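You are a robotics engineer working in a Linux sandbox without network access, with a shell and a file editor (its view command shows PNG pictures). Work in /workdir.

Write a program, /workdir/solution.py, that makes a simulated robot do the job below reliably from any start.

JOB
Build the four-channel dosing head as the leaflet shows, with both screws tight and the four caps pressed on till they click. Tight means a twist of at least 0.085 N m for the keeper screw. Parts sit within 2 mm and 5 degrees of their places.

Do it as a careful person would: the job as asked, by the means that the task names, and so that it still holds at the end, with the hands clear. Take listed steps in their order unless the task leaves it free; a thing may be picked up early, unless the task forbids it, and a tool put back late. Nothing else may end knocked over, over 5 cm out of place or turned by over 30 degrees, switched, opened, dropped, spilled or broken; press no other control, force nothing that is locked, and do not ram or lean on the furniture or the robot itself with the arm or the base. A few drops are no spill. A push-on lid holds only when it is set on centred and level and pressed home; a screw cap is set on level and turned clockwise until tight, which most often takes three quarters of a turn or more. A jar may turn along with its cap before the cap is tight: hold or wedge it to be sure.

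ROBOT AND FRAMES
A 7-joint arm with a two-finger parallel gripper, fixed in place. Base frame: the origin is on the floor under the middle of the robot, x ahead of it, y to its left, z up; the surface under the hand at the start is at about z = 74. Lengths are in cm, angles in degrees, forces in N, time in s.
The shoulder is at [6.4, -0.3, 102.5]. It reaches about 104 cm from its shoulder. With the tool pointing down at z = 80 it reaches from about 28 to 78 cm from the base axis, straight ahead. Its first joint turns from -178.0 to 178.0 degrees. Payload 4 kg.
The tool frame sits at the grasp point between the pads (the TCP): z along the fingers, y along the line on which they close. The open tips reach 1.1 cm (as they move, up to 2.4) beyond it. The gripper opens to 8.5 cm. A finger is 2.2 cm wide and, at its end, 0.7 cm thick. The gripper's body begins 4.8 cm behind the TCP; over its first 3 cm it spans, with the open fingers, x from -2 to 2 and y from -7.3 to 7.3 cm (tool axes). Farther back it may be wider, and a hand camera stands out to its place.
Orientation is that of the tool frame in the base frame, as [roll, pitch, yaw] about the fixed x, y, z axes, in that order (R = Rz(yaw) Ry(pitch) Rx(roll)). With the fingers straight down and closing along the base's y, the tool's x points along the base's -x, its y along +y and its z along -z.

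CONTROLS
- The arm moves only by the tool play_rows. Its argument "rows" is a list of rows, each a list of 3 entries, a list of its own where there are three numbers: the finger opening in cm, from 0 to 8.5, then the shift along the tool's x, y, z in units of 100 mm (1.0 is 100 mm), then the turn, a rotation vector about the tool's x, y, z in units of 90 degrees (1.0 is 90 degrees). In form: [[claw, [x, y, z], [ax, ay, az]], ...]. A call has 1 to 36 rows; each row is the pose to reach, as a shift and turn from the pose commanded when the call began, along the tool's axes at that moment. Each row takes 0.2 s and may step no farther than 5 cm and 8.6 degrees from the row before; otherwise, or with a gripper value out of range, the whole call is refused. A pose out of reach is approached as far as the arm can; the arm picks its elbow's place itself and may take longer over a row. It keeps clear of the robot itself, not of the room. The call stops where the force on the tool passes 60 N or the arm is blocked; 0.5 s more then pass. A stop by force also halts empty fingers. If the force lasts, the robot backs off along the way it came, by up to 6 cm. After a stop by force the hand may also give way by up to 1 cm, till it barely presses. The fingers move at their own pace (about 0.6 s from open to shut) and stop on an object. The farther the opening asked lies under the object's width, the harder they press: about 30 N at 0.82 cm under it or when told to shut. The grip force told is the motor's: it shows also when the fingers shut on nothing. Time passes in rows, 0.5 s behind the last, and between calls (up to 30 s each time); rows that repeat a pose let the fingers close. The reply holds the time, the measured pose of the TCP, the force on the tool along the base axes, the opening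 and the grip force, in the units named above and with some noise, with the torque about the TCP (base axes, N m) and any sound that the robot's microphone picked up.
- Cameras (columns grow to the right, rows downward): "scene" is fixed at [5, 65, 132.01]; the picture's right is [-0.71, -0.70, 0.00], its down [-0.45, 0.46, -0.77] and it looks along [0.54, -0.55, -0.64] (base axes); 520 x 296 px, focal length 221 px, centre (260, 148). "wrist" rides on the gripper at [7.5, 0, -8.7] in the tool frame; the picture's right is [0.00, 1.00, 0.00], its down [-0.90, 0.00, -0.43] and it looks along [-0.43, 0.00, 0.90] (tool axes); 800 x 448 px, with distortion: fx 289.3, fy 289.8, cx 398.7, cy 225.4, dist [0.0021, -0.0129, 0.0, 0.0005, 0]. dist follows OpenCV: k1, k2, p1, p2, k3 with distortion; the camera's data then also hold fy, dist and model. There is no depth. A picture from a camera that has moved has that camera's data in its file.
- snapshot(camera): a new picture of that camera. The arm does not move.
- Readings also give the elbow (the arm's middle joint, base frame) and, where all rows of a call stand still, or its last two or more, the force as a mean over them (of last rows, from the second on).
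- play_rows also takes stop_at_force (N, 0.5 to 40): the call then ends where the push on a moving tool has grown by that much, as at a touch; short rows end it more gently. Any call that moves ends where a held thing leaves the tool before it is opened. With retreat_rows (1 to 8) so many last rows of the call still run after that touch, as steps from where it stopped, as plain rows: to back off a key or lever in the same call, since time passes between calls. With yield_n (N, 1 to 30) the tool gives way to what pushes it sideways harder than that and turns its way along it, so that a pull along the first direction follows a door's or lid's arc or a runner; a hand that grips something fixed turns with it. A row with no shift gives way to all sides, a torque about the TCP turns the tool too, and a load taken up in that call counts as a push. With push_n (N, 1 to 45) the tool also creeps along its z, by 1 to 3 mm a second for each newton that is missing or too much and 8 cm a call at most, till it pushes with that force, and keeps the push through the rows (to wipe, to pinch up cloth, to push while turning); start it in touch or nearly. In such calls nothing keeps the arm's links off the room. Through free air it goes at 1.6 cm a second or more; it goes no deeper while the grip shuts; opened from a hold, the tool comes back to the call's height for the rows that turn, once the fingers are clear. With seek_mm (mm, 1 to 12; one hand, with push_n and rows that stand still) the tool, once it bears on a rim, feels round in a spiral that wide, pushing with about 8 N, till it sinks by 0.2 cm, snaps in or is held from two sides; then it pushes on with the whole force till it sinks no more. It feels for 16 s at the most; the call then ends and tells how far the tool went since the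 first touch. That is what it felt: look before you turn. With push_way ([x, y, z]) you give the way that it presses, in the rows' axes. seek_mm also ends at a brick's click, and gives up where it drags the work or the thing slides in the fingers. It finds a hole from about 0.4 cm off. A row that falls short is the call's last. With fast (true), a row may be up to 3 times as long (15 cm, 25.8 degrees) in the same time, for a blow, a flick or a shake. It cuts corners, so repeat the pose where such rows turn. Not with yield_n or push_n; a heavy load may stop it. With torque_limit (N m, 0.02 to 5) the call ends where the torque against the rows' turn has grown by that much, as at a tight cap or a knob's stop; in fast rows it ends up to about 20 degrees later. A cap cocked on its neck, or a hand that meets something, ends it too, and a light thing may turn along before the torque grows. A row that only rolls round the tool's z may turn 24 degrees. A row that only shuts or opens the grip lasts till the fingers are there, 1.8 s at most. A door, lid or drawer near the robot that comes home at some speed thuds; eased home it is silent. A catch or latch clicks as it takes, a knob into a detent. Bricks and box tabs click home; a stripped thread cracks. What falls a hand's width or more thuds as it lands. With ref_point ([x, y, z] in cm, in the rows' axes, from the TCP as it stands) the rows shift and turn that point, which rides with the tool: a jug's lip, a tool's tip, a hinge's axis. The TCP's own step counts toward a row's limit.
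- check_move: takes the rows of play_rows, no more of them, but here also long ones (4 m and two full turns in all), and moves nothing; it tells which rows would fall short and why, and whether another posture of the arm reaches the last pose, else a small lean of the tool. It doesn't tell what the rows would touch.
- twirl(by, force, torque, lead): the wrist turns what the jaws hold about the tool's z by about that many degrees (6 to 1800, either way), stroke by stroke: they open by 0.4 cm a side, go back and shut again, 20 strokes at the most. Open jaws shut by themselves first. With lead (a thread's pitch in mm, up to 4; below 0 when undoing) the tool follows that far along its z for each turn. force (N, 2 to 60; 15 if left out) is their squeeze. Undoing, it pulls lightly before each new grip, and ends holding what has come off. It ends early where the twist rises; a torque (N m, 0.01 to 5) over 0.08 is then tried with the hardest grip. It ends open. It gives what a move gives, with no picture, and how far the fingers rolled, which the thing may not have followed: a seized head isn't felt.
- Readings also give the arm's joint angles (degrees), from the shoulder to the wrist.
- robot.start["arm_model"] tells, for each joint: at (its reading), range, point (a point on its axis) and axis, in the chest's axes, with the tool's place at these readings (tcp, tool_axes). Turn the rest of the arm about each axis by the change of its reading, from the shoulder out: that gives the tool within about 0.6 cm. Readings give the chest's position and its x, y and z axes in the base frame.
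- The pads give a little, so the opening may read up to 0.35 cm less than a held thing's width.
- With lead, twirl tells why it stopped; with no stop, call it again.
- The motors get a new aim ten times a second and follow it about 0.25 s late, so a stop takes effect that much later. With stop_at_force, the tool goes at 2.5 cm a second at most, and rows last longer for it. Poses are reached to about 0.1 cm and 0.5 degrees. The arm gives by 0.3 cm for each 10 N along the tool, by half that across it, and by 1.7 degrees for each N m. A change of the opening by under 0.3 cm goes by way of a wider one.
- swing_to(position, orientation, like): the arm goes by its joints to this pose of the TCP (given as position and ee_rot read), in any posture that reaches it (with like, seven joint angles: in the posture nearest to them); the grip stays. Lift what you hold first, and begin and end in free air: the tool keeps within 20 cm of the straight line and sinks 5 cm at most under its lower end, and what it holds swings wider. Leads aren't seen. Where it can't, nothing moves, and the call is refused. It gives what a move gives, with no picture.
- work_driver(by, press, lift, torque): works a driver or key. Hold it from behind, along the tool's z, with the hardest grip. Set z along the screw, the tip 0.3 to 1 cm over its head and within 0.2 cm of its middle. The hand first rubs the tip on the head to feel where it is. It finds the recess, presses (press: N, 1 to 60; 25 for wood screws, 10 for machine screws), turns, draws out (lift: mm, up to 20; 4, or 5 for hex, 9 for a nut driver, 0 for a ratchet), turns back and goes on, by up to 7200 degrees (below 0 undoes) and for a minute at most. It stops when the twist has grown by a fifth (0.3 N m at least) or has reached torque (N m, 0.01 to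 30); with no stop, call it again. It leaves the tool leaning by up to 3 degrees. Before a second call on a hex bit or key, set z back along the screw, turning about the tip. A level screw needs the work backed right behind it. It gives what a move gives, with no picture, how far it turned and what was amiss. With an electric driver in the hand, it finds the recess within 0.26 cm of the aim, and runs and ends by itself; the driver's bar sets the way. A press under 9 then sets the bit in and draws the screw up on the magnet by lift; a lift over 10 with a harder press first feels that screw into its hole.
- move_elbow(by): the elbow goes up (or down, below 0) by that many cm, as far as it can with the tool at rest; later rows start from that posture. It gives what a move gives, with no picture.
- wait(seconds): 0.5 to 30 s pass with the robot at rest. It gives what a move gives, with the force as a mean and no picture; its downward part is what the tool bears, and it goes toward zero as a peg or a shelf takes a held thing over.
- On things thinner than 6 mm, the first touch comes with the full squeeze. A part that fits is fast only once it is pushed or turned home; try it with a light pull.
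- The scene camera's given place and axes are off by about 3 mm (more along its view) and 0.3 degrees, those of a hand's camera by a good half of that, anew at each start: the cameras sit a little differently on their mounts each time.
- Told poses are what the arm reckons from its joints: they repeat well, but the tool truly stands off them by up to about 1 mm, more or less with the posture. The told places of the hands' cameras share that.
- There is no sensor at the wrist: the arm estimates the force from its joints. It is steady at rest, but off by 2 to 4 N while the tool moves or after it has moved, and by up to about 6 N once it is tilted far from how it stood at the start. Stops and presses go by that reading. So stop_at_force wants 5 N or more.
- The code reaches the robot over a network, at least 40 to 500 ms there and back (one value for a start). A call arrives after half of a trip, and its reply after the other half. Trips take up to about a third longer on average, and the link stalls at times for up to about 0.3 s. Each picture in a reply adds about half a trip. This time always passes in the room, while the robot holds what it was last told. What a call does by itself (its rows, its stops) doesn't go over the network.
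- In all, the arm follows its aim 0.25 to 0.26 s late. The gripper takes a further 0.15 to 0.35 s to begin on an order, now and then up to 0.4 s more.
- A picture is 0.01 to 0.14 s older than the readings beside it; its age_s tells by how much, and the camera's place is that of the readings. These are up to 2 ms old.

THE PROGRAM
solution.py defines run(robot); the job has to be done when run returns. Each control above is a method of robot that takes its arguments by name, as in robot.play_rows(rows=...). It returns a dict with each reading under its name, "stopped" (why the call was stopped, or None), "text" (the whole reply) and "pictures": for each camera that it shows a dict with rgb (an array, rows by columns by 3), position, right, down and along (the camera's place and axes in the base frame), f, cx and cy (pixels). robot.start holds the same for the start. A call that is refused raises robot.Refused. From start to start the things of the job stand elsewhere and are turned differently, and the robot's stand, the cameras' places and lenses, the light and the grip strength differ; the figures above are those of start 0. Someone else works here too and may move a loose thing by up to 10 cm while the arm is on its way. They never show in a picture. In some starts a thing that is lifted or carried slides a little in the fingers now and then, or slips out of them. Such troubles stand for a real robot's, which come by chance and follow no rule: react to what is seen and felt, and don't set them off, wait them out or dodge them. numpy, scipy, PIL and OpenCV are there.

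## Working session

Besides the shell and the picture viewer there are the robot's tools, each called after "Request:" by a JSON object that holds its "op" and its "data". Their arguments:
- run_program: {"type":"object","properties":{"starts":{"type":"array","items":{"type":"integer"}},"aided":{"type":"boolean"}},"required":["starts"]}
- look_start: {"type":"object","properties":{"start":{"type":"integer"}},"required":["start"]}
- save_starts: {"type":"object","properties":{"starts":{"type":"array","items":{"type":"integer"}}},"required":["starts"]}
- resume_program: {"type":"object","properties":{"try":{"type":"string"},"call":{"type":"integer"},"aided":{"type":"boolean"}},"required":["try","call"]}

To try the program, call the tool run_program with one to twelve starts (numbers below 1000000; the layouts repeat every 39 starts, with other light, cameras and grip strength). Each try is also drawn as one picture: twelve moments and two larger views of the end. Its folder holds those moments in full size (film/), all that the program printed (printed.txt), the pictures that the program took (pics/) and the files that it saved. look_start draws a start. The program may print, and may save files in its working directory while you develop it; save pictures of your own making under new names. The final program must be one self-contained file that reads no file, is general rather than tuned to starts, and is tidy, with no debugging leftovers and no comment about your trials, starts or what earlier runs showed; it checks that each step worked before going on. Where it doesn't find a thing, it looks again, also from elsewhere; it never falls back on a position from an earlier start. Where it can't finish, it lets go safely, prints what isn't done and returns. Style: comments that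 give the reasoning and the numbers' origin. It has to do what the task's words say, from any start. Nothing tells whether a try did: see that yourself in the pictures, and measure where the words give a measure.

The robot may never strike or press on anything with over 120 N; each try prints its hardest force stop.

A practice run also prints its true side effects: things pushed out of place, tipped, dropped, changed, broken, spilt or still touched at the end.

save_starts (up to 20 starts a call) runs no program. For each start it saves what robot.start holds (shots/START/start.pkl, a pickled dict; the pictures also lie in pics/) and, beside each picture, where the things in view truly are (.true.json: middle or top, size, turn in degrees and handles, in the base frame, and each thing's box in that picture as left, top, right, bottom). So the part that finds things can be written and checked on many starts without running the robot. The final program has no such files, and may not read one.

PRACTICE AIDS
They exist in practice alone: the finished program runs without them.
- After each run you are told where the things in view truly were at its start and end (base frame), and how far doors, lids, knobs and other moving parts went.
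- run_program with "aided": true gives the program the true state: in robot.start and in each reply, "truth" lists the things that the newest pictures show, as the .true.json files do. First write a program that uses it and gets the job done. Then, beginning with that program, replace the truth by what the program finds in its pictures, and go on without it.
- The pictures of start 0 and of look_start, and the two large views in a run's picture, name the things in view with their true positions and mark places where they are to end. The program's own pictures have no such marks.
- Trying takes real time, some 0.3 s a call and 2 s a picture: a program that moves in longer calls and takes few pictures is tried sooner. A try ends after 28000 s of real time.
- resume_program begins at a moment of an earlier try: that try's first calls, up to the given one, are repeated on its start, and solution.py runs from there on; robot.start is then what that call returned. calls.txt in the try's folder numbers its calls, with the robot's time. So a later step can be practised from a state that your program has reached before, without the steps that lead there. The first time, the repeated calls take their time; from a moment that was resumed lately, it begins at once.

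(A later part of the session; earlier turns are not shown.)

```bash
cd /workdir; cat src/h_cell.py src/i_handle.py
```

```text
# ---------------------------------------------------------------- finding the way about the bench
TRAVEL = 17.5   # over the bench: 2 cm above the stand's rods, the highest thing but the leaflet
CARRY = 5.0     # above any small part, wherever it may have been put since the survey
GOOD_FIT = 0.6  # the share of an outline that must lie on edges; a true fit has 0.8 or more, a false one under 0.4


class Cell:
    """The arm at its bench: where things are, and how to get about between them."""
    STEP = 0.3
    AROUND_STAND = np.moveaxis(np.mgrid[-15:15.1:STEP, -9:9.1:STEP, -9.3:10:STEP], 0, -1)

    def __init__(self, robot):
        self.hand = Hand(robot)
        self.stand = self.bench = self.chart = None
        self.reference = []            # the pictures of an earlier survey, to tell what has moved
        self.mounted = []              # the solids of what is on the stand, in its frame
        self.kind = self.held = None   # what was last gripped, and its frame in the tool's
        self.stand_distance = np.inf
        self.add_to_stand([BASE] + GANTRY)

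    def add_to_stand(self, solids):
        for solid in solids:
            distance = distance_from(solid, self.AROUND_STAND.reshape(-1, 3)).reshape(self.AROUND_STAND.shape[:3])
            self.stand_distance = np.minimum(self.stand_distance, distance)

    def on_stand(self, solids):
        return [self.stand.world(solid) for solid in solids]

    def floor_under(self, points):
        """The height of the bench, or of the stand's base, under points."""
        return self.bench.p[2] + BASE_HEIGHT * (np.abs(self.stand.local(points)) < BASE.max(0))[..., :2].all(-1)

    def stand_clearance(self, points):
        cells = (self.stand.local(points) - self.AROUND_STAND[0, 0, 0]) / self.STEP
        return ndimage.map_coordinates(self.stand_distance, cells.T, order=1, mode="nearest")

    def clearance(self, points):
        """How far points are from anything that stands on the bench."""
        return np.minimum(self.stand_clearance(points), self.chart.clearance(points) if self.chart else np.inf)

    def room(self, points):
        """How near the nearest of these points comes to anything, the bench included."""
        return min(self.clearance(points).min(), points[:, 2].min() - self.bench.p[2])

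    def crowding(self, pose, gap):
        """A cost for the hand in a pose: under 1 with room to spare, over TOO_TIGHT where it may touch something."""
        fingers, body = pose.world(finger_points(round(gap, 1))), pose.world(body_points(round(gap, 1)))
        return (10 * max(1.5 - self.room(body), 0) ** 2 + 60 * max(0.05 - self.stand_clearance(fingers).min(), 0)
                + 40 * (np.maximum(0.8 - self.clearance(fingers), 0) ** 2).mean())

    def probes(self):
        """Points all over the hand and what it holds, in the tool frame."""
        hand = self.hand
        points = hand_points(max(hand.gap, hand.opening))
        return np.r_[points, self.held.world(self.kind.points)] if hand.holding else points

    def travel(self, goal):
        """Up, across with 1.5 cm to spare, and down to a pose. Parts are carried no higher than need be."""
        hand, probes = self.hand, self.probes()

        def above(pose, height):
            z = self.bench.p[2] + height - (probes @ pose.R.T)[:, 2].min()
            return hand.within_reach(Frame(at_height(pose.p, max(z, pose.p[2])), pose.R))

        for height in np.arange(CARRY if hand.holding else TRAVEL, 32, 1.5):
            start, end = above(hand.pose, height), above(goal, height)
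            across = [start] + hand.arc(start, end) + [end]
            if all(self.room(q.world(probes)) > 1.5 for q in across):
                break
        hand.follow(straight(hand.pose, start, 3.0) + across + straight(end, goal, 2.5) + [goal])

    def way_out(self, pose, probes, ways):
        """Of the shifts out of a tight place, the shortest with room on it and straight up from its end; and that room."""
        def room(way):
            shifts = [way * f for f in (0.3, 0.6, 1.0)] + [way + UP * z for z in np.arange(1.0, 16, 1.5)]
            reached = self.hand.reaches(pose.shifted(way))
            return min([0.8] + [self.clearance(pose.world(probes) + shift).min() for shift in shifts]) - 2 * (not reached)

        way = max(ways, key=lambda way: room(way) - 0.02 * norm(way))
        return way, room(way)

    def find_stand(self):
        """Sweep the bench from well above till the stand shows; returns the picture that shows it."""
        hand = self.hand
        hand.line(Frame(at_height(hand.pose.p, max(hand.pose.p[2], 108)), hand.pose.R))
        for k, (radius, bearing) in enumerate([(58, 30), (58, -10), (58, 70), (58, -50), (46, 10), (46, 50), (46, -30)]):
            pose = camera_at(at_height(hand.shoulder + radius * flat(bearing), 117), bearing, 5)
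            if k == 0:
                hand.straighten(pose)
            else:
                hand.follow(hand.arc(hand.pose, pose) + [pose])
            view = hand.look()
            found = spot_stand(view)
            if found:
                stand, agree = fit([view], found[1], bare_beam_shape, (0.5, 0.5, 0, 0, 0, 2))
                if agree > GOOD_FIT:
                    away = stand.R[:, 1] @ (stand.p - hand.shoulder) > 0
                    self.stand = stand if away else Frame(stand.p, stand.R @ spin(180))
                    self.bench = self.stand.shifted(-UP * BEAM_HEIGHT)
                    return view
        raise Trouble("the stand is nowhere to be seen")

    def calibrate(self):
        """Touch the beam for its height, and learn from pictures all round it how the camera sits on its mount."""
        hand, views = self.hand, [self.find_stand()]
        for yaw in (55, 235):
            self.travel(Frame(self.stand.p + UP * 11, tool_down(self.stand.yaw + yaw)))
            views.append(hand.look())
        self.stand = fit(views, self.stand, bare_beam_shape, (0.5, 0.5, 0.3, 0, 0, 2))[0]
        hand.open(0)
        heights = []
        for yaw in (180, 0):
            # The camera lies along the beam, as it does for most parts; it clears the rods by 2 cm.
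            self.travel(Frame(self.stand.p + UP * (tip_reach(0) + 1.0), tool_down(self.stand.yaw + yaw)))
            views.append(hand.look())
            if not hand.feel(-UP * 1.8, 0.06, 5):
                raise Trouble("the beam is not where it seemed to be")
            heights.append(hand.pose.world([0, 0, tip_reach(0)])[2])
        self.stand = Frame(at_height(self.stand.p, np.mean(heights)), self.stand.R)
        self.stand, agree = fit(views, self.stand, bare_beam_shape, (1, 1, 0, 0, 0, 2), (0.45, 0.2, 0.12), (0.2,) * 6)
        if agree < GOOD_FIT or np.ptp(heights) > 0.25:
            raise Trouble("the pictures and touches of the stand do not agree")
        self.bench = self.stand.shifted(-UP * BEAM_HEIGHT)
        hand.fix = views[0].told.inverse() @ views[0].cam
        dbg("STATE", [self.stand.p.tolist(), self.stand.yaw, hand.fix.p.tolist(), rotvec(hand.fix.R).tolist()], round(agree, 2), np.ptp(heights))  #dbg

    def survey(self, shift=0.0):
        """Chart the bench from two rows of viewpoints, 41 cm over it; shift moves the viewpoints."""
        hand, views = self.hand, []
        hand.opening = WIDE_OPEN
        for x, y in ((-4, 13), (-26, 13), (-28, -9), (-10, -9), (12, -9), (34, -9), (36, 13), (18, 13)):
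            eye = self.bench.world([x + shift, y + shift, 41])
            poses = [camera_at(eye, hand.bearing(eye), pitch) for pitch in range(12, 60, 4)]
            self.travel(next((q for q in poses if hand.reaches(q)), poses[-1]))
            views.append(hand.look())
        hand.call("move_elbow", by=30)   # the elbow strays sideways over many moves
        self.chart = Chart(views, self.bench, self.on_stand(GANTRY + self.mounted))

    def take_stock(self):
        self.survey()
        self.reference = self.chart.views

    def look_at_beam(self):
        view = self.hand.look()
        view.hide(self.on_stand(self.mounted))
        if self.hand.holding:
            view.hide([(self.hand.pose @ self.held).world(solid) for solid in self.kind.solids])
        return view

    def stand_from_here(self):
        """Measure the stand from where the arm now is, which takes out the arm's own error there."""
        shape = beam_shape if self.mounted else bare_beam_shape
        stand, agree = fit([self.look_at_beam()], self.stand, shape, (0.2, 0.2, 0, 0, 0, 0.5), (0.3, 0.15, 0.1))
        dbg("stand", round(agree, 2), self.stand.local(stand.p), round(stand.yaw - self.stand.yaw, 2))  #dbg
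        return stand if agree > GOOD_FIT else None

    def relocate_stand(self):
        """The stand is loose and may have been shifted: look for its base, from over both ends of the beam."""
        hand, views = self.hand, []
        for side in (-1, 1):
            eye = self.stand.world([side * 5, 0, 30])
            self.travel(hand.within_reach(camera_at(eye, self.stand.yaw + 90 * (1 - side), 10)))
            views.append(self.look_at_beam())
        stand, near = self.stand, np.arange(-10, 10.1, 0.4)
        for _ in range(3):   # each round sees the outline more nearly from where the camera truly is
            stand, agree = fit(views, stand, base_shape, (0.4, 0.4, 0, 0, 0, 1.5), (0.7, 0.35, 0.2))
            if agree > 0.85:
                break
            stand = search(views, [stand @ Frame([0, 0, 0], spin(yaw)) for yaw in range(-30, 31, 2)], grid(near, near, [0]), base_shape)
        dbg("relocated", round(agree, 2), self.stand.local(stand.p), round(stand.yaw - self.stand.yaw, 2))  #dbg
        # The long sides alone make up 0.7 of the outline, so more must agree. A shift under 0.3 cm is taken out at each part.
        if agree > 0.85 and max(norm(stand.world([x, 0, 0]) - self.stand.world([x, 0, 0])) for x in SCREW_HOLES) > 0.3:
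            self.stand = stand


# ---------------------------------------------------------------- picking up and putting down
MARGIN = 1.2      # the fingers open this much wider than what they take or leave
TOO_TIGHT = 8.0   # the crowding of a hand whose body is 0.6 cm from something


class Handler(Cell):
    def __init__(self, robot):
        super().__init__(robot)
        self.source = None  # where the last upright part was taken from
        self.sure = False   # whether the held part was taken standing, which places it best in the fingers
        self.taken = []     # the places that have been emptied since the last survey

    def grasp_pose(self, kind, part, yaw, pitch, offset):
        """The tool's pose for a grip given in the part's frame, and how far it had to be raised to clear the floor."""
        R = part.R @ tool_down(yaw, pitch)
        # The pads square a slab that is rolled by up to 11 degrees against them, so the hand can stay more level.
        R = R @ turn([-np.clip(np.degrees(np.arcsin(R[2, 1])), -8, 8) * np.sign(R[2, 2]), 0, 0])
        depth = min(kind.depth, kind.floor - HALF_PAD * abs(np.sin(np.radians(pitch))))   # a leaning tip dips with one corner
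        tips = part.world([offset, 0, -depth])
        lowest = tips[2] - np.abs(R[2, :2]) @ [HALF_PAD, (kind.width + MARGIN) / 2 + 0.7]
        raised = max(self.floor_under(tips) + 0.03 - lowest, 0)
        return Frame(tips + UP * raised - R[:, 2] * tip_reach(kind.width), R), raised

    def choose_grip(self, kind, part):
        """The grip that the arm reaches, with the most room round the hand and the least lean."""
        hand, costs = self.hand, {}
        for yaw, pitch, offset in itertools.product(range(0, 360, 10 if kind.round else 180), kind.pitches, kind.offsets):
            pose, raised = self.grasp_pose(kind, part, yaw, pitch, offset)
            over_rod = pitch > 15 and offset * flat(yaw)[0] < 0   # on the stand, such a hand would lean onto a rod
            if hand.reaches(pose) and hand.reaches(pose.shifted(UP * max(kind.stroke + 1, 4))) and not over_rod:
                costs[yaw, pitch, offset] = (self.crowding(pose, kind.width + MARGIN) + 10 * raised + (pitch / 12) ** 2
                                             + abs(offset) / 2 + (hand.posture(pose)[6] / 150) ** 2)
        grip = min(costs, key=costs.get, default=None)
        dbg("grip", grip, costs.get(grip))  #dbg
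        return grip if grip and self.room(self.grasp_pose(kind, part, *grip)[0].world(body_points(3.0))) > 0 else None

    def overlook(self, part, grasp):
        """A pose near the grasp from which the camera looks straight down on the part."""
        aside, probes = at_height(part.p - grasp.world(CAMERA), 0), self.probes()
        for height in range(6, 24, 2):
            pose = self.hand.within_reach(grasp.shifted(aside + UP * height))
            if all(self.room(q.world(probes)) > 1.5 for q in straight(pose, grasp.shifted(UP * height), 2.0) + [pose]):
                break
        return pose

    def resting(self, kind, part):
        """Two pictures give a height to 0.3 cm only; a level part that is so near a known support rests on it."""
        floor = self.floor_under(part.p)
        for z in np.add(kind.rest, [floor] if floor > self.bench.p[2] else [floor, floor + REST_HEIGHT]):
            if abs(part.p[2] - z) < 0.45 and angle(part.R[:, 2], UP) < 6 and abs(part.R[2, 0]) < 0.02:
                return Frame(at_height(part.p, z), spin(part.yaw))
        return part

    def take_hold(self, kind, part, point):
        """Shut the fingers on a point of a part; they centre it and square the part to their pads."""
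        held = self.hand.pose.inverse() @ part
        R = held.R @ spin(heading(held.R[1]) - 90) if kind.round else held.R
        pinched = held.world(point) * [1, 0, 1]
        across = np.abs(R[1, :2 if kind.long else 3]).argmax()
        R = shortest_turn(R[:, across], vec(0, np.sign(R[1, across]), 0)) @ R
        self.kind, self.held, self.sure = kind, Frame(pinched - R @ point, R), False
        for view in self.reference:
            view.hide([part.world(solid) for solid in kind.solids])
        return self.hand.grip()

    def pick(self, kind, part):
        """Measure an upright part from close by and take it. Returns False if it is not there like that."""
        hand = self.hand
        self.chart.forget(part.world(kind.points))
        self.taken.append(part.p)
        grip = self.choose_grip(kind, part)
        if grip is None:
            return False
        hand.opening = kind.width + MARGIN
        self.travel(self.overlook(part, self.grasp_pose(kind, part, *grip)[0]))
        above = hand.look()
        part, agree = fit([above], part, kind.shape, kind.slack, (0.6, 0.3, 0.15))
        dbg("above", round(agree, 2), part.p, rotvec(part.R).round(1), "INVERTED" * int(kind.upside_down([above], part)))  #dbg
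        if agree < GOOD_FIT or kind.upside_down([above], part):
            return False
        hover = self.grasp_pose(kind, part, *grip)[0].shifted(UP * (3.0 + kind.top / 2))
        over = hand.within_reach(Frame(at_height(hover.p, hand.pose.p[2]), hover.R))
        hand.follow(straight(hand.pose, over, 2.5) + straight(over, hover, 2.5) + [hover])
        near = hand.look()
        if fit([near], part, kind.shape, kind.slack, (0.3, 0.12))[1] < GOOD_FIT - 0.1:
            dbg("not near", fit([near], part, kind.shape, kind.slack, (0.3, 0.12))[1])  #dbg
            return False
        part = self.resting(kind, fit([above, near], part, kind.shape, kind.slack, (0.3, 0.12))[0])
        truth(kind.name, part)  #dbg
        grasp = self.grasp_pose(kind, part, *grip)[0]
        hand.land(grasp.shifted(UP * (kind.depth + 0.5)), vec(0, 0, 2), 0.09)
        hand.feel(UP * (grasp.p[2] - hand.pose.p[2]), 0.15, 7)
        deep_enough = hand.pose.p[2] - grasp.p[2] < kind.depth / 2
        if not (deep_enough and self.take_hold(kind, part, vec(grip[2], 0, 0)) and -0.4 < hand.gap - kind.width < 0.4):
            dbg("bad grip", deep_enough, hand.gap)  #dbg
            self.release(kind.width)
            return False
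        self.source, self.sure = hand.pose @ self.held, True
        dbg("gripped", hand.gap, self.held.p, hand.reply["ft_force"])  #dbg
        hand.rise(kind.stroke + 1.0, 1.0)
        return True

    def release(self, width):
        self.hand.open(min(width + MARGIN, WIDE_OPEN))
        self.hand.rise(4.0, 1.0)

    def best_yaw(self, kind, held, target, yaws):
        """The yaw about its own axis at which a held part is best lowered to a target, and the cost of that."""
        hand, gap = self.hand, max(kind.width, self.hand.gap * self.hand.holding) + MARGIN

        def cost(yaw):
            pose = target @ Frame([0, 0, 0], spin(yaw)) @ held.inverse()
            if not (hand.reaches(pose) and hand.reaches(pose.shifted(UP * (kind.stroke + 2)))):
                return np.inf
            return max(self.crowding(pose.shifted(UP * z), gap) for z in (0, 3, 6)) + 0.3 * (hand.posture(pose)[6] / 150) ** 2

        return min((cost(yaw), yaw) for yaw in yaws)[::-1]

    def pose_for(self, target):
        return target @ self.held.inverse()

    def aim_at(self, target, yaws):
        """The target, turned as the held part is best lowered to it."""
        yaw, cost = self.best_yaw(self.kind, self.held, target, yaws)
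        dbg("yaw", yaw, round(cost, 2))  #dbg
        if cost == np.inf:
            raise Trouble("the %s cannot be brought to its place in this grip" % self.kind.name)
        return target @ Frame([0, 0, 0], spin(yaw))

    def lower(self, target):
        """Feel the held part down into a place. Returns whether it got there; if not, it is drawn out again."""
        hand, kind, goal = self.hand, self.kind, self.pose_for(target)
        along_pads = unit(np.cross(goal.R[:, 1], UP))

        def short():
            return hand.pose.p[2] - goal.p[2]

        def home():
            return short() < kind.shortfall or hand.clicked

        def poke(aside):
            if short() < kind.stroke + 0.6:
                hand.rise(kind.stroke + 0.8 - short(), 0.5)
            hand.land(goal.shifted(UP * (kind.stroke + 0.8) + along_pads * aside), self.held.world([0, 0, -kind.length]))
            # The edges that it may catch on come within the first 2.8 cm, so that stretch goes slowly.
            if not hand.feel(-UP * min(short() + 0.3, 2.8), 0.08, 6) and short() > 0.3:
                hand.feel(-UP * (short() + 0.3), 0.16, 6)
            dbg("down", round(short(), 2), bool(hand.reply["stopped"]), aside)  #dbg
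            return short()

        # The pads centre a part across them but not along them. Feeling round on a flat rim would swing a long
        # part in the fingers, so one that is not surely placed is first tried at a few places along them.
        hand.clicked = False
        left = {aside: poke(aside) for aside in (0, 0.27, -0.27, 0.54, -0.54)[:1 if self.sure else 5] if not home()}
        if len(left) > 1 and not home():
            poke(np.mean([aside for aside in left if left[aside] < min(left.values()) + 0.15]))
        for _ in range(2):
            if not home():
                hand.play([hand.pose] * 3, push_n=8, seek_mm=3, push_way=(-hand.pose.R[2]).tolist())
                dbg("seek", round(short(), 2))  #dbg
                hand.feel(-UP * max(short() + 0.3, 0.1), 0.12, 7)
                dbg("down", round(short(), 2), bool(hand.reply["stopped"]))  #dbg
        if home():
            return True
        hand.rise(kind.stroke + 1.5 - short(), 0.5)
        self.sure = False
        return False
```

```bash
cd /workdir; cat src/j_stray.py
```

```text
# ---------------------------------------------------------------- parts that have fallen or been moved
Grip = collections.namedtuple("Grip", "cost pose width point")   # the tool's pose, what it spans, the part's pinched point


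class Retriever(Handler):
    def __init__(self, robot):
        super().__init__(robot)
        self.astray = False   # whether a part may be somewhere else than the chart has it
        self.destination = None   # where the part that is being fetched has to go

    def obtain(self, kind):
        """Get a part of this kind into the fingers, held so that it can be set in upright."""
        if not self.astray:
            sighted = [part for part in kind.sightings(self.chart) if all(norm((part.p - p)[:2]) > 1.0 for p in self.taken)]
            if sighted and self.pick(kind, sighted[0]):
                return
        self.astray = True
        for shift in (0, -5, 4):
            self.survey(shift)
            self.taken = []
            for place, way in self.leads(kind, compare=shift == 0)[:6]:
                if self.retrieve(kind, place, way):
                    self.astray = False
                    return
        raise Unfinished("no %s can be found that the hand could take" % kind.name)

    def leads(self, kind, compare):
        """Where such a part may be, as (place, heading): first what is new since the reference survey."""
        chart, mounted = self.chart, self.on_stand(self.mounted)
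        shares = [materials(view.rgb)[kind.material] for view in chart.views]
        new = chart.lumps([share * view.changes(old, self.bench.p[2] + 1.5) * compare
                           for share, view, old in zip(shares, chart.views, self.reference)])
        size = np.ptp(kind.points, axis=0).max() + 1.5
        alike = [lump for lump in chart.lumps([share * view.outside(mounted) for share, view in zip(shares, chart.views)])
                 if lump.size < size and lump.place[2] < self.bench.p[2] + 3 and chart.open_bench[chart.cell(lump.place)]]
        # A lump that is really there gets a vote of 0.75 or more; rays that cross by chance get under 0.7.
        leads = [(lump.place, lump.way) for lump in new if lump.vote > 0.7]
        leads += [(part.world(kind.blob), part.yaw) for part in kind.sightings(chart)[:3]]
        leads += [(lump.place, lump.way) for lump in [lump for lump in new if lump.vote > 0.55][:3] + alike]
        dbg("leads", [(l.place.round(1).tolist(), round(l.vote, 2)) for l in new[:4]], len(alike))  #dbg
        alltruth(kind.name)  #dbg
        return [lead for i, lead in enumerate(leads) if all(norm(lead[0] - other[0]) > 1.0 for other in leads[:i])]

    def viewpoints(self, place):
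        """Three poses from which the camera has a clear line to a place, from well different sides."""
        options = []
        for zenith, azimuth, distance in itertools.product((8, 25, 42), range(0, 360, 30), (19, 24, 29)):
            line = flat(azimuth) * np.sin(np.radians(zenith)) + UP * np.cos(np.radians(zenith))
            blocked = max(0.7 - self.clearance(place + np.outer(np.arange(2.8, 16, 0.5), line)).min(), 0)
            # 15 degrees from the fingers' way is the middle of what the camera sees beside them.
            for yaw, pitch in ((azimuth + 180, 15 + zenith), (azimuth, 15 - zenith)):
                pose = camera_at(place + line * distance, yaw, pitch)
                if self.hand.reaches(pose) and self.room(pose.world(hand_points(WIDE_OPEN))) > 2.0:
                    options.append((4 * blocked + zenith / 100 + distance / 30 + abs(pitch) / 150, line, pose))
        chosen = []
        while options and len(chosen) < 3:
            chosen.append(min(options, key=lambda option: option[0]))
            options = [option for option in options if angle(option[1], chosen[-1][1]) > 28]
        return [pose for _, _, pose in chosen]

    def examine(self, kind, place, way):
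        """Look closely at a place; returns the frame of the part that lies there, or None."""
        hand, views = self.hand, []
        hand.opening = WIDE_OPEN
        for pose in self.viewpoints(place):
            self.travel(pose)
            views.append(hand.look())
            views[-1].hide([solid for solid in self.on_stand(GANTRY + self.mounted) if solid[:, 2].max() > place[2] + 1])
        if len(views) < 2:
            return None
        near = np.arange(-1.2, 1.21, 0.3)
        part = search(views, [Frame(place - R @ kind.blob, R) for R in kind.attitudes(way)],
                      grid(near, near, (-1.0, -0.6, -0.2, 0.2)), kind.whole_shape)
        part, agree = fit(views, part, kind.whole_shape, (0.3, 0.3, 0.3, 6, 6, 10 * (not kind.round)), (0.5, 0.25, 0.12))
        dbg("examined", round(agree, 2), len(views), part.p, part.R[:, 2])  #dbg
        truth(kind.name, part)  #dbg
        return self.grounded(kind, kind.settled(views, part)) if agree > GOOD_FIT - 0.15 else None

    def grounded(self, kind, part):
        """A lying part that is within the pictures' error of resting on the floor does rest on it."""
        if kind.is_upright(part) or part.R[2, 2] < -0.9:
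            return part
        centre, across = part.world(UP * (kind.top - kind.length) / 2), unit(np.cross(part.R[:, 2], UP))
        corners, rests = np.concatenate(kind.solids), []
        for R in (turn(across * tilt) for tilt in np.arange(-24, 24.1, 0.5)):
            tilted = Frame(centre + R @ (part.p - centre), R @ part.R)
            gap = (tilted.world(corners)[:, 2] - self.floor_under(tilted.world(corners))).min()
            rests.append((gap, tilted.shifted(-UP * gap)))
        rest = max(rests, key=lambda rest: rest[0])[1]   # the one in which its centre sinks farthest
        dbg("grounded", np.abs(rest.world(corners) - part.world(corners)).max().round(2), rest.R[:, 2])  #dbg
        return rest if np.abs(rest.world(corners) - part.world(corners)).max() < 0.6 else part

    def rated(self, part, point, R, at, width, cost):
        """The grip that has a part's point at a place between the pads; None if it is out of reach or has no room."""
        pose, opening = Frame(part.world(point) - R @ at, R), width + MARGIN
        if opening > WIDE_OPEN or not self.hand.reaches(pose):
            return None
        lowest = pose.world(finger_points(round(width, 1)))[:, 2].min()
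        pose = pose.shifted(UP * max(self.floor_under(part.world(point)) + 0.08 - lowest, 0))
        crowding = self.crowding(pose, opening)
        return Grip(cost + crowding, pose, width, point) if crowding < TOO_TIGHT else None

    def way_in(self, grip):
        """The way back from just over a grip, along the fingers, to where the hand can come straight down."""
        ways = [-grip.pose.R[:, 2] * distance for distance in (3, 6, 9, 12)]
        return self.way_out(grip.pose.shifted(UP * 0.8), hand_points(grip.width + MARGIN), ways)

    def first_feasible(self, grips):
        return next((grip for grip in sorted(filter(None, grips), key=lambda grip: grip.cost) if self.way_in(grip)[1] > 0.1), None)

    def righting_grip(self, kind, part):
        """A grip on a lying part's head, leaning toward its tip: it then takes a moderate lean to hold it upright."""
        axis, grips = part.R[:, 2], []
        across = unit(np.cross(axis, UP))
        width = np.ptp(kind.head[0] @ part.R.T @ across)
        for pitch in range(kind.least_pitch, 85, 4):
            R = shortest_turn(unit(at_height(axis, 0)), axis) @ tool_down(heading(-axis), pitch)
            # The axis leaves the pads through their end, as far up it as lets their low corner clear the floor.
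            at = vec((kind.width / 2 - 0.05) / np.sin(np.radians(pitch)) - HALF_PAD, 0, tip_reach(width))
            grips.append(self.rated(part, -UP * kind.pinch, R, at, width, abs(pitch - 57) / 10))
        return self.first_feasible(grips)

    def shifting_grip(self, kind, part):
        """Any grip by which a fallen part can be got out and laid down elsewhere."""
        axis, grips = part.R[:, 2], []
        # A part that stands on its head has to be turned by a right angle, so the hand starts from a great lean.
        pitches = (55, 59) if axis[2] < -0.9 else (-30, -24, -18, -12, 0, 12, 25, 40, 55)
        for depth, yaw, pitch in itertools.product(kind.holds, range(0, 360, 10), pitches):
            R, point = tool_down(heading(axis) + yaw, pitch), -UP * depth
            skew = np.degrees(np.arcsin(min(abs(R[:, 1] @ axis), 1)))
            # The closing pads swing a skew part into line; a short one may also be taken end to end.
            if skew < 62 if kind.long else not 47 < skew < 70:
                # The point lies in the middle of the pads' level chord 0.7 cm above their low corner.
                sin, cos = np.sin(np.radians(abs(pitch) + 0.01)), np.cos(np.radians(pitch))
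                along = (min(0.7 * cos / sin, (2 * HALF_PAD - 0.7 * sin) / cos) - 0.7 * sin / cos) / 2
                x, z = np.copysign(1, pitch) * (along * cos + 0.7 * sin - HALF_PAD), along * sin - 0.7 * cos
                spanned = (kind.points - point) @ part.R.T @ R + [x, 0, z]
                width = 2 * np.abs(spanned[(np.abs(spanned[:, 0]) < HALF_PAD + 0.3) & (spanned[:, 2] < 0.5), 1]).max()
                cost = ((skew if kind.long else min(skew, 100 - skew)) / 25) ** 2 + abs(pitch) / 40 + 2 * (depth != kind.holds[0])
                grips.append(self.rated(part, point, R, vec(x, 0, z + tip_reach(width)), width, cost))
        return self.first_feasible(grips)

    def snatch(self, kind, part, grip):
        """Take a fallen part, and draw it out from under whatever is over it."""
        hand, way = self.hand, self.way_in(grip)[0]
        dbg("snatch", round(grip.cost, 2), yaw_and_lean(grip.pose.R), round(grip.width, 2), grip.point, way, np.round(hand.posture(grip.pose)))  #dbg
        hand.opening = grip.width + MARGIN
        self.travel(grip.pose.shifted(UP * 0.8 + way))
        if hand.feel(grip.pose.p + UP * 0.8 - hand.pose.p, 0.3, 9):
            raise Trouble("something is in the way of the fingers")
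        # The floor is felt for, as the part's height is known less well; the tips reach farther as they shut.
        growth = (tip_reach(kind.width if grip.width < 5.5 else grip.width) - tip_reach(hand.opening)) * -grip.pose.R[2, 2]
        if hand.feel(grip.pose.p - UP * (0.35 + growth) - hand.pose.p, 0.08, 5):
            hand.rise(0.12 + growth)
            part = part.shifted(UP * np.clip(hand.pose.p[2] - grip.pose.p[2], -0.4, 0.1))
            dbg("touched", hand.pose.p - grip.pose.p)  #dbg
        if not self.take_hold(kind, part, grip.point):
            hand.open(grip.width + MARGIN)
            raise Trouble("the fingers missed the %s" % kind.name)
        dbg("snatched", hand.gap, hand.reply["ft_force"])  #dbg
        hand.rise(0.7, 0.3)
        back = -flat(yaw_and_lean(hand.pose.R)[0])
        ways = [UP, way] + [turned @ back * distance for turned in map(spin, (0, 45, -45, 180)) for distance in (3, 6, 9)]
        hand.feel(self.way_out(hand.pose, self.probes(), ways)[0], 0.3, 12)
        truth(kind.name, hand.pose @ self.held, look=True)  #dbg

    def free_place(self, rise, usable):
        """The nearest open spot where the held part can be put down with its axis so far above level."""
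        hand, kind, chart = self.hand, self.kind, self.chart

        def misfit(pitch):
            return abs(90 - angle(tool_down(0, pitch) @ self.held.R[:, 2], UP) - rise) + abs(pitch) / 100

        pitch = min(range(-45, 66), key=misfit)
        spots = [p for p in chart.points[::12, ::12].reshape(-1, 3) if chart.elbow_room[chart.cell(p)] > 3.5]
        for spot in sorted(spots, key=lambda p: norm(p - hand.pose.p) - 2 * min(chart.elbow_room[chart.cell(p)], 8)):
            for yaw in sorted(range(0, 360, 20), key=lambda yaw: abs(wrap(yaw))):
                R = tool_down(yaw_and_lean(hand.pose.R)[0] + yaw, pitch) @ self.held.R
                part = Frame(spot - UP * (kind.points @ R.T)[:, 2].min(), R)
                pose = self.pose_for(part)
                if (hand.reaches(pose) and hand.reaches(pose.shifted(UP * 5)) and self.crowding(pose, hand.gap + MARGIN) < 4
                        and chart.elbow_room[chart.cell(part.world(kind.points))].min() > 2 and usable(part)):
                    dbg("free place", self.bench.local(part.p), pitch, np.round(hand.posture(pose)))  #dbg
                    return part
        raise Trouble("there is no room to put the %s down" % kind.name)

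    def lay_aside(self, standing):
        """Put the held part down on open bench, standing or lying, where it can be taken anew."""
        hand, kind = self.hand, self.kind
        if standing:
            place = self.free_place(90, lambda part: hand.reaches(Frame(part.p + UP * 8, tool_down(hand.bearing(part.p)))))
        else:
            place = self.free_place(kind.rise, lambda part: self.can_be_righted(kind, part))
        self.travel(self.pose_for(place).shifted(UP * 1.8))
        hand.feel(-UP * 2.3, 0.08, 5)
        dbg("set down", hand.pose.p - self.pose_for(place).p, hand.reply["stopped"])  #dbg
        truth(kind.name, hand.pose @ self.held, look=True)  #dbg
        self.release(hand.gap)
        return place

    def can_be_righted(self, kind, part):
        """A righting grip; for a long part, one in which it can go straight to its place."""
        grip = self.righting_grip(kind, part)
        if grip and kind.long:
            if self.best_yaw(kind, grip.pose.inverse() @ part, self.destination, range(0, 360, 10))[1] > TOO_TIGHT:
                return None
        return grip

    def retrieve(self, kind, place, way):
        """Take up the part at a place, however it lies. Returns False if none is there, or none that can be taken.

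        A long part is held so that it can go in as it is; a cap or screw is first stood on the bench."""
        part = self.examine(kind, place, way)
        if part is None:
            return False
        for turns in range(6):
            if kind.is_upright(part):
                if self.pick(kind, self.resting(kind, part)):
                    return True
                break
            self.chart.forget(part.world(kind.points))
            # A lying cap shows nothing of which end is open; it is seen once the cap stands.
            ends = [part] + [kind.reversed(part)] * (kind is CAP and turns == 0) if part.R[2, 2] > -0.9 else []
            part, grip = next(((end, grip) for end in ends for grip in [self.can_be_righted(kind, end)] if grip), (part, None))
            righting, grip = grip is not None, grip or self.shifting_grip(kind, part)
            if grip is None:
                break
            self.snatch(kind, part, grip)
            if righting and kind.long:
                return True
            place = self.lay_aside(standing=righting)
            part = self.examine(kind, place.world(kind.blob), way)
            if part is None:
                raise Trouble("the %s is not where it was put" % kind.name)
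            if kind is CAP and max(abs(part.R[2, 2]), abs(place.R[2, 2])) < 0.5 and part.R[:, 2] @ place.R[:, 2] < 0:
                part = kind.reversed(part)
        if turns:
            raise Trouble("the %s could not be set right" % kind.name)
        return False
```

```bash
cd /workdir; cat src/k_build.py; cat dev/spy.py dev/drop.py dev/off.py dev/mk.py; cat /tmp/ed.py
```

```text
# ---------------------------------------------------------------- the build
TIGHT_SCREW = 1.5   # the top of a screw's head over the beam, when it bears on the level plate
PITCH = 0.1         # how far a screw sinks in a turn
TWIST = 0.15        # N m, well over the 0.085 asked for
ANY_YAW = range(0, 360, 5)


class Build(Retriever):
    def __init__(self, robot):
        super().__init__(robot)
        self.driver_home = None
        self.bit_at = None   # the screw that the driver's tip is at
        self.heads = dict.fromkeys(SCREW_HOLES, SCREW.seat)

    def persist(self, step, *arguments):
        """Do a step; after a trouble get clear and do it again."""
        trouble = None
        for _ in range(7):
            try:
                if trouble:
                    self.get_clear(isinstance(trouble, Blocked))
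                return step(*arguments)
            except Trouble as latest:
                trouble = latest
                print("Trying again:", trouble)
                dbg("TROUBLE", trouble, self.hand.pose.p, self.hand.reply["joint angles"])  #dbg
        raise Unfinished(str(trouble))

    def get_clear(self, untangle):
        hand, self.bit_at = self.hand, None
        self.astray = not hand.holding
        if self.stand is None:
            return
        ways = [UP * 3] + [-hand.pose.R[:, 2] * distance for distance in (3, 6, 9)]
        hand.feel(self.way_out(hand.pose, self.probes(), ways)[0], 0.4, 15)
        if untangle:
            # A swing may sink by 5 cm, so it starts that much above the height of travel.
            hand.feel(UP * max(self.bench.p[2] + TRAVEL + 5 - hand.pose.world(self.probes())[:, 2].min(), 0.5), 0.5, 15)
            pose = hand.within_reach(hand.pose)
            if hand.reaches(pose):
                hand.straighten(pose)

    def seat(self, x, z, stand=None):
        return (stand or self.stand) @ Frame([x, 0, z])

    def approach(self, place, height):
        """Bring the held part over a place on the stand; returns the place as it shows from there."""
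        on_stand = self.stand.inverse() @ place
        for again in (False, True):
            over = self.pose_for(self.stand @ on_stand).shifted(UP * height)
            if over.R[2, 0] < -0.3:
                self.travel(over)   # the camera is beside the beam, too low to measure it
                break
            # A slab would hide the beam: it is held to one side, with the camera over the beam's end.
            aside = 0 if self.kind.along == 2 else 2.5 * over.R[:, 1] + 1.5 * at_height(over.R[:, 0], 0)
            self.travel(over.shifted(aside))
            stand = self.stand_from_here()
            if stand:
                return stand @ on_stand
            if not again:
                self.relocate_stand()
        return self.stand @ on_stand

    def insert(self, kind, x):
        """Fetch a part and let it go in its place."""
        self.destination = self.seat(x, kind.seat)
        if not self.hand.holding:
            self.obtain(kind)
        for again in (False, True):
            if again:
                self.relocate_stand()
            place = self.aim_at(self.seat(x, kind.seat), ANY_YAW if kind.round else (0, 180))
            if self.lower(self.approach(place, kind.stroke + 2.0)):
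                self.hand.open(self.hand.gap + 0.9)   # there is little room between the channels
                return
        self.lay_aside(standing=not kind.long)   # a new grip may do better
        raise Trouble("the %s would not go in" % kind.name)

    def press(self, x, height, gap, force):
        """Press on the stand's load with the fingertips; returns how far above a height over the beam they stop."""
        hand = self.hand
        hand.rise(4.0, 1.0)
        hand.opening = gap
        yaw = self.stand.yaw + 180 * (hand.pose.R[:, 0] @ self.stand.R[:, 0] < 0)
        self.travel(Frame(self.stand.world([x, 0, height + 1.9 + tip_reach(gap)]), tool_down(yaw)))
        hand.feel(-UP * 2.6, 0.08, force)
        proud = self.stand.local(hand.pose.world([0, 0, tip_reach(gap)]))[2] - height
        dbg("pressed", round(proud, 2), hand.reply["ft_force"], hand.clicked, "BIG" * int(abs(proud) > 0.2))  #dbg
        hand.rise(1.5, 0.5)
        return proud

    def mount(self, kind, x):
        """Put a part in, press it home and check its height by that touch."""
        dbg("== mount", kind.name, x)  #dbg
        for _ in range(3):
            self.persist(self.insert, kind, x)
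            # Heights repeat to 0.15 cm; a part that is caught, or a cap that has not clicked, stands 0.5 cm proud.
            proud = self.persist(self.press, x, kind.seat + kind.top, kind.touch_gap, kind.press)
            if proud > 0.3:
                proud = self.persist(self.press, x, kind.seat + kind.top, kind.touch_gap, 2 * kind.press)
            if abs(proud) <= 0.3:
                solids = [solid + [x, 0, kind.seat] for solid in kind.solids]
                self.mounted += solids
                self.add_to_stand(solids)
                for view in self.reference:
                    view.hide(self.on_stand(solids))
                truth(kind.name, self.seat(x, kind.seat), look=True)  #dbg
                return
            self.astray = True
        raise Unfinished("the %s does not sit right" % kind.name)

    def inspect_driver(self, goal):
        """Hold the driver over bare wood, turned as for the goal, and measure where its tip is in the fingers."""
        hand, R = self.hand, goal.R
        probes, eye = self.probes() @ R.T, R @ CAMERA
        end = self.held.world(grid((-1, 1), (-1, 1), (-1, 0, 2)) + DRIVER.tip) @ R.T
        rays = (end - eye) / np.maximum(eye[2] - end[:, 2:], 3.0)

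        def clutter(p):
            behind = [p + eye + rays * (p[2] + eye[2] - self.bench.p[2] - h) for h in (0.3, 2, 4)]
            return (10 * np.maximum(2.0 - self.clearance(np.concatenate(behind)), 0).mean()
                    - 10 * self.chart.bare[self.chart.cell(behind[0])].mean() + (norm(p - hand.pose.p) + norm(p - goal.p) + p[2]) / 25)

        spots = self.bench.world(grid(range(-30, 31, 3), range(-15, 19, 3), np.array([6, 12, 18]) - probes[:, 2].min()))
        spot = next((p for p in sorted(spots, key=clutter) if hand.reaches(Frame(p, R)) and self.room(p + probes) > 2), None)
        self.travel(goal.shifted(UP * (DRIVER.stroke + 4)) if spot is None else Frame(spot, R))
        view, axes = hand.look(), np.abs(self.held.R.T)
        was = self.held  #dbg
        # It may have slid or swung between the pads, but not across them; last, its shaft is fitted by itself.
        for shape, slack, reaches, least in (
                (DRIVER.whole_shape, np.r_[axes @ (0.25, 0.03, 0.25), axes @ (1, 6, 1)], (0.9, 0.5, 0.25, 0.12), GOOD_FIT - 0.15),
                (DRIVER.tip_shape, (0, 0, 0, 1, 1.5, 0), (0.4, 0.2, 0.1), GOOD_FIT)):
            part, agree = fit([view], hand.pose @ self.held, shape, slack, reaches)
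            if agree > least:
                self.held = hand.pose.inverse() @ part
            dbg("inspected", round(agree, 2), was.local(self.held.p), rotvec(was.R.T @ self.held.R).round(1))  #dbg
        truth(DRIVER.name, hand.pose @ self.held)  #dbg

    def holster_driver(self, yaws):
        """Put the driver into its holder, turned from how it stood there by one of these yaws; returns its frame."""
        place = self.aim_at(self.driver_home, yaws)
        self.inspect_driver(self.pose_for(place))
        for _ in range(2):
            self.travel(self.pose_for(place).shifted(UP * (DRIVER.stroke + 2.0)))
            if self.lower(place):
                self.release(self.hand.gap)
                return place
        self.lay_aside(standing=False)   # a new grip may do better
        raise Trouble("the driver would not go into its holder")

    def hold_driver(self, goal):
        """Have the driver well in the hand, along the tool's axis; one that has fallen or slid gets there by its holder."""
        self.destination = self.driver_home
        for _ in range(4):
            if not self.hand.holding:
                self.obtain(DRIVER)
            if self.held.R[2, 2] < -0.99:
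                self.driver_home = self.driver_home or self.source
                self.inspect_driver(goal)
                if tip_reach(DRIVER.width) - self.held.p[2] > 0.6 * DRIVER.depth:
                    return
            if self.driver_home is None:
                raise Unfinished("the driver is not in its holder")
            dbg("REGRIP")  #dbg
            self.astray = not self.pick(DRIVER, self.holster_driver(ANY_YAW))
        raise Trouble("the driver does not stay in the fingers")

    def leave_screw(self):
        if self.bit_at is not None:
            self.bit_at = None
            self.hand.rise(2.0, 0.5)

    def aim_driver(self, x, aside):
        """Bring the driver's tip just over a screw's head, as the camera shows it."""
        hand, R = self.hand, tool_down(self.stand.yaw + 90)
        self.hold_driver(Frame(self.stand.world([x, 0, 12]), R))
        hand.call("move_elbow", by=30)
        tip, head = self.held.world(DRIVER.tip), self.seat(x, self.heads[x])
        self.travel(Frame(head.p + UP * 2.7 - R @ tip, R))
        head, agree = fit([hand.look()], head, SCREW.shape, (0.3, 0.3, 0, 0, 0, 0), (0.35, 0.2, 0.12))
        dbg("head", round(agree, 2), self.stand.local(head.p), "tip", tip)  #dbg
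        if agree < GOOD_FIT:
            self.relocate_stand()
            raise Trouble("a screw's head does not show")
        hand.land(Frame(head.p + UP * 0.65 - R @ (tip + [aside, 0, 0]), R), tip)

    def drive(self, x, degrees):
        """Turn a screw by about so many degrees, or till it is tight. Returns how far it went."""
        hand, done = self.hand, 0
        asides = [0.0, 0.0, 0.12, -0.12]   # the tip is known least well along the pads
        while asides:
            if self.bit_at != x or angle(hand.pose.R[:, 2], -UP) > 1.8:   # a hex bit binds when it leans
                self.leave_screw()
                self.aim_driver(x, asides[0])
            self.bit_at = x
            # Press and lift are those for hex machine screws; undoing may take more twist than tightening did.
            stopped = hand.call("work_driver", by=degrees - done, press=10, lift=5, torque=TWIST if degrees > 0 else 3 * TWIST)
            turned = np.copysign(max(abs(hand.reply["turned"]), 0 if stopped else 60), degrees)
            tight = "twist has grown" in (stopped or "")
            tip = self.stand.local((hand.pose @ self.held).world(DRIVER.tip))  #dbg
            self.heads[x] = TIGHT_SCREW if tight else max(self.heads[x] - PITCH * turned / 360, TIGHT_SCREW)
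            done += turned
            dbg("drive", x, stopped, hand.reply["turned"], done, tip, yaw_and_lean(hand.pose.R)[1], np.round(hand.reply["joint angles"]))  #dbg
            truth("keeper", None, look=True)  #dbg
            if stopped and not tight:
                self.leave_screw()
                asides.pop(0)
            if tight or abs(done) > abs(degrees) - 90:
                return done
        raise Trouble("the driver does not take hold of the screw")

    def draw_down(self, x):
        """Turn a screw till it is tight; returns how far it went."""
        done = self.persist(self.drive, x, 3600)   # it has five or six turns to go
        if done > 3500:
            raise Unfinished("a screw turns without tightening")
        return done

    def return_driver(self):
        """Leave the driver in its holder as it stood; its handle looks the same turned by half a turn."""
        self.leave_screw()
        if not (self.hand.holding and self.held.R[2, 2] < -0.99):
            self.hold_driver(Frame(self.driver_home.p, tool_down(self.hand.bearing(self.driver_home.p))))
        same_way = self.best_yaw(DRIVER, self.held, self.driver_home, (0,))[1] < np.inf
        self.holster_driver((0,) if same_way else (180,))
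        truth("driver", self.driver_home, look=True)  #dbg

    def tighten(self):
        """Tighten both screws evenly, and check by their height that the twist came from their seating.

        The plate rocks on the outer flanges: a screw drawn down by itself lifts the far end eight times as much,
        and the other screw then locks there. So the first is eased again till the second is down too."""
        dbg("== driver")  #dbg
        first, second = SCREW_HOLES
        self.persist(self.drive, second, 500)   # its thread now holds the far end down
        self.draw_down(first)
        for _ in range(3):
            self.persist(self.drive, first, -200)
            self.draw_down(second)
            self.draw_down(first)
            # Go over both again till one no longer moves.
            for x in (second, first, second):
                if self.draw_down(x) < 45:
                    break
            self.persist(self.return_driver)
            proud = {x: self.persist(self.press, x, TIGHT_SCREW, 0.0, 6) for x in SCREW_HOLES}
            first, second = sorted(proud, key=proud.get)
            if proud[second] < 0.15:
                return
            self.astray = True
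        raise Unfinished("a screw will not go down")

    def steps(self):
        """The leaflet's steps in their order. Each stage begins with a survey that its parts are found in."""
        def stock():
            self.persist(self.take_stock)
            self.taken, self.astray = [], False

        def mounting(kind, x, what):
            return what, functools.partial(self.mount, kind, x)

        channels = list(zip(range(1, 5), CHANNELS, COLOURS))
        return ([(None, functools.partial(self.persist, self.calibrate)), (None, stock)]
                + [mounting(BARRELS[colour], x, "barrel %d" % n) for n, x, colour in channels]
                + [mounting(PLATE, 0, "keeper plate"), (None, stock)]
                + [mounting(SCREW, x, "screw %d" % n) for n, x in enumerate(SCREW_HOLES, 1)]
                + [("tightening", self.tighten), (None, stock)]
                + [mounting(PLUNGERS[colour], x, "plunger %d" % n) for n, x, colour in channels]
                + [mounting(BAR, 0, "drive bar"), (None, stock)]
                + [mounting(CAP, x, "cap %d" % n) for n, x, _ in channels])

    def withdraw(self):
        """Leave the hand empty and well above the bench."""
        hand = self.hand
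        if hand.holding and self.kind is DRIVER and self.driver_home:
            self.return_driver()
        elif hand.holding:
            self.lay_aside(standing=not self.kind.long)
        if self.stand:
            self.travel(hand.within_reach(Frame(at_height(hand.pose.p, self.bench.p[2] + 32), hand.pose.R)))


def run(robot):
    robot = Spy(robot)  #dbg
    build = Build(robot)
    steps = build.steps()
    try:
        while steps:
            steps[0][1]()
            steps.pop(0)
    except Unfinished as reason:
        print("Stopped because %s. Not done: %s." % (reason, ", ".join(what for what, _ in steps if what)))
        dbg("GAVE UP", reason)  #dbg
    try:
        build.persist(build.withdraw)
    except Unfinished as reason:
        print("The hand could not be withdrawn:", reason)
import json, pickle
np.set_printoptions(precision=2,suppress=True,linewidth=200)
ARM_X=6.0
SPY=None
class Spy:
    def __init__(s,robot):
        global SPY; SPY=s
        robot.start.setdefault('arm_model',{'point':[[ARM_X,0,0]]}); s.r=robot; s.start=robot.start; s.Refused=robot.Refused; s.last=robot.start; s.T=[]; s.hist=[]; s.n=0; s.calls=0
        s.f=open('log.txt','w'); s.j=open('shots.jsonl','w')
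    def __getattr__(s,n):
        def f(**kw):
            r=getattr(s.r,n)(**kw); s.calls+=1
            if n=='snapshot':
                s.T=r.get('truth',[]); s.n+=1; s.hist.append(s.T)
                s.j.write(json.dumps(dict(n=s.n,call=s.calls,truth=s.T,hand={k:s.last[k] for k in ('time','position','ee_rot','finger_gap')}),default=lambda a:np.asarray(a).tolist())+'\n'); s.j.flush()
            else:
                s.last=r
                x=[l for l in r['text'].split('\n') if not l.startswith(('time','position','ee_rot','ft_force','torque:','finger_gap','grip_force','joint','elbow','chest','truth','mean force','turned','stops so far')) and 'as much as was asked' not in l and 'stops so far' not in l and 'approached as far' not in l*(n=='move_elbow')]
                if x: dbg('   >',n,' / '.join(x)[:300])
            return r
        return f
def dbg(*a):
    print('%4d c%-3d p%-3d'%(SPY.last['time'],SPY.calls,SPY.n),*a,file=SPY.f,flush=True)
NAMES={'blue':'wide','yellow':'narrow'}
def truth(name,frame,look=False):
    if look and 'truth' in SPY.start: SPY.snapshot(camera='wrist')
    w=[NAMES.get(x,x) for x in name.split()]
    ts=[t for t in SPY.T if all(x in t['name'] for x in w) and 'holder' not in t['name']]
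    if not ts: return
    if frame is None: return dbg('     TRUE',[(t['name'][7:],t['foot_top_z'][1],t['tilt']) for t in ts])
    mid={'barrel':-3.85,'plunger':-2.2,'screw':-1.05,'cap':-.75,'plate':-.3,'bar':-.5,'driver':-5.39}[w[-1]]
    c=frame.world([0,0,mid]); t=min(ts,key=lambda t:norm(t['centre']-c))
    R=Rotation.from_euler('xyz',SPY.last['ee_rot'],degrees=True).as_matrix(); e=spin(-heading(R[:,0]))@(np.array(t['centre'])-c)
    dbg('     TRUE-est',e,'top',t['foot_top_z'][1],'tilt',t['tilt'],'vs %.1f'%np.degrees(np.arccos(min(1,frame.R[2,2]))),'BIG'*int(norm(e)>.3))
def alltruth(name):
    w=[NAMES.get(x,x) for x in name.split()]
    dbg('     ALL',{(tuple(t['centre']),tuple(t['foot_top_z']),t['yaw'],t['tilt']) for T in SPY.hist[-8:] for t in T if all(x in t['name'] for x in w) and 'holder' not in t['name']})

def run(robot):
    robot=Spy(robot); b=Build(robot); h=b.hand
    rng=np.random.default_rng(int(abs(robot.start['position'][0])*1000)+SEED)
    armed=[False]; travel=b.travel; follow=h.follow
    def dropping(poses):
        k=int(rng.uniform(.1,1)*len(poses)); follow(poses[:max(k-4,1)])
        rest=poses[max(k-4,1):][:7] or [h.pose]; here=h.pose
        rows=[[0 if i<1 else b.kind.width+.8,(here.local(q.p)/10).tolist(),(rotvec(here.R.T@q.R)/90).tolist()] for i,q in enumerate(rest)]
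        h.holding=False; h.call('play_rows',rows=rows); h.play([h.pose]*3) if 0 else None
        dbg('DROP',b.kind.name,b.bench.local(h.pose.p)); h.opening=0
        raise Trouble('the part slipped out of the fingers')
    def trav(goal):
        if armed[0] and h.holding:
            armed[0]=False; h.follow=dropping
        try: travel(goal)
        finally: h.follow=follow
    b.travel=trav
    def driver():
        dbg('== driver'); g=Frame(b.stand.world([0,0,12]),tool_down(b.stand.yaw+90))
        armed[0]=False; b.persist(b.hold_driver,g); armed[0]=rng.random()<.6
        b.persist(b.aim_driver,-6.9,0); b.bit_at=1; b.persist(b.return_driver)
    skip=set()
    for w,f in b.steps():
        if w in skip: continue
        armed[0]=w is not None and rng.random()<P
        try: driver() if w=='tightening' else f()
        except Unfinished as r:
            dbg('GAVE UP',w,r); b.astray=True
            if h.holding: h.open(4)
            if w is None: break
            if w[:-2] in('barrel','plunger'): skip|={'plunger '+w[-1],'cap '+w[-1]}
            if w=='keeper plate': skip|={'screw 1','screw 2','tightening'}
    b.persist(b.withdraw)
from crop import *
def dbg(*a): print('   ',*a)
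def truth(*a,**k): pass
def alltruth(*a): pass
import lib; lib.dbg=dbg; lib.truth=truth; lib.alltruth=alltruth
class Fake:
    Refused=KeyError
    start={'chest position':np.array([0,0,102.49]),'arm_model':{'point':[[6.0,0,0]]},'position':[40,20,110],'ee_rot':[180,0,0],'finger_gap':8.5,'joint angles':[0]*7}
def state(run,last,upto):
    """Build as at the survey whose last picture is last, with the steps before upto mounted."""
    st=eval(os.popen('sh state.sh '+run).read())
    b=Build(Fake); b.stand=Frame(st[0],spin(st[1])); b.bench=b.stand.shifted(-UP*BEAM_HEIGHT); b.hand.fix=Frame(st[2],turn(st[3]))
    for w,f in b.steps():
        if w==upto: break
        if getattr(f,'func',None)==b.mount:
            kind,x=f.args; solids=[s+[x,0,kind.seat] for s in kind.solids]; b.mounted+=solids; b.add_to_stand(solids)
    b.view=lambda n: mkview(shot(run,n),b.hand.fix)
    b.chart=Chart([b.view(n) for n in range(last-7,last+1)],b.bench,b.on_stand(GANTRY+b.mounted))
    return b
import glob,sys,re
src=''.join(open(f).read() for f in sorted(glob.glob('/workdir/src/*.py')))
if 'final' in sys.argv:
    src=''.join(l for l in src.splitlines(True) if not l.rstrip().endswith('#dbg'))
else:
    src+='\n'+open('/workdir/dev/spy.py').read()+'\n'+'\n'.join(a for a in sys.argv[1:] if '=' in a)+'\n'
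    for a in sys.argv[1:]:
        if a.endswith('.py'): src+=open('/workdir/dev/'+a).read()
compile(src,'s','exec'); open('/workdir/solution.py','w').write(src); print(len(src.splitlines()),'lines')
import re
def sub(f,old,new,n=1):
    p='/workdir/src/'+f; s=open(p).read()
    assert s.count(old)>=1,(f,old[:60]); assert n!=1 or s.count(old)==1,(f,'many',old[:60])
    open(p,'w').write(s.replace(old,new))
def between(f,a,b,new):
    p='/workdir/src/'+f; s=open(p).read()
    assert s.count(a)==1,(f,a,s.count(a)); i=s.index(a); j=s.index(b,i+1) if b else len(s)
    open(p,'w').write(s[:i]+new+s[j:])
```

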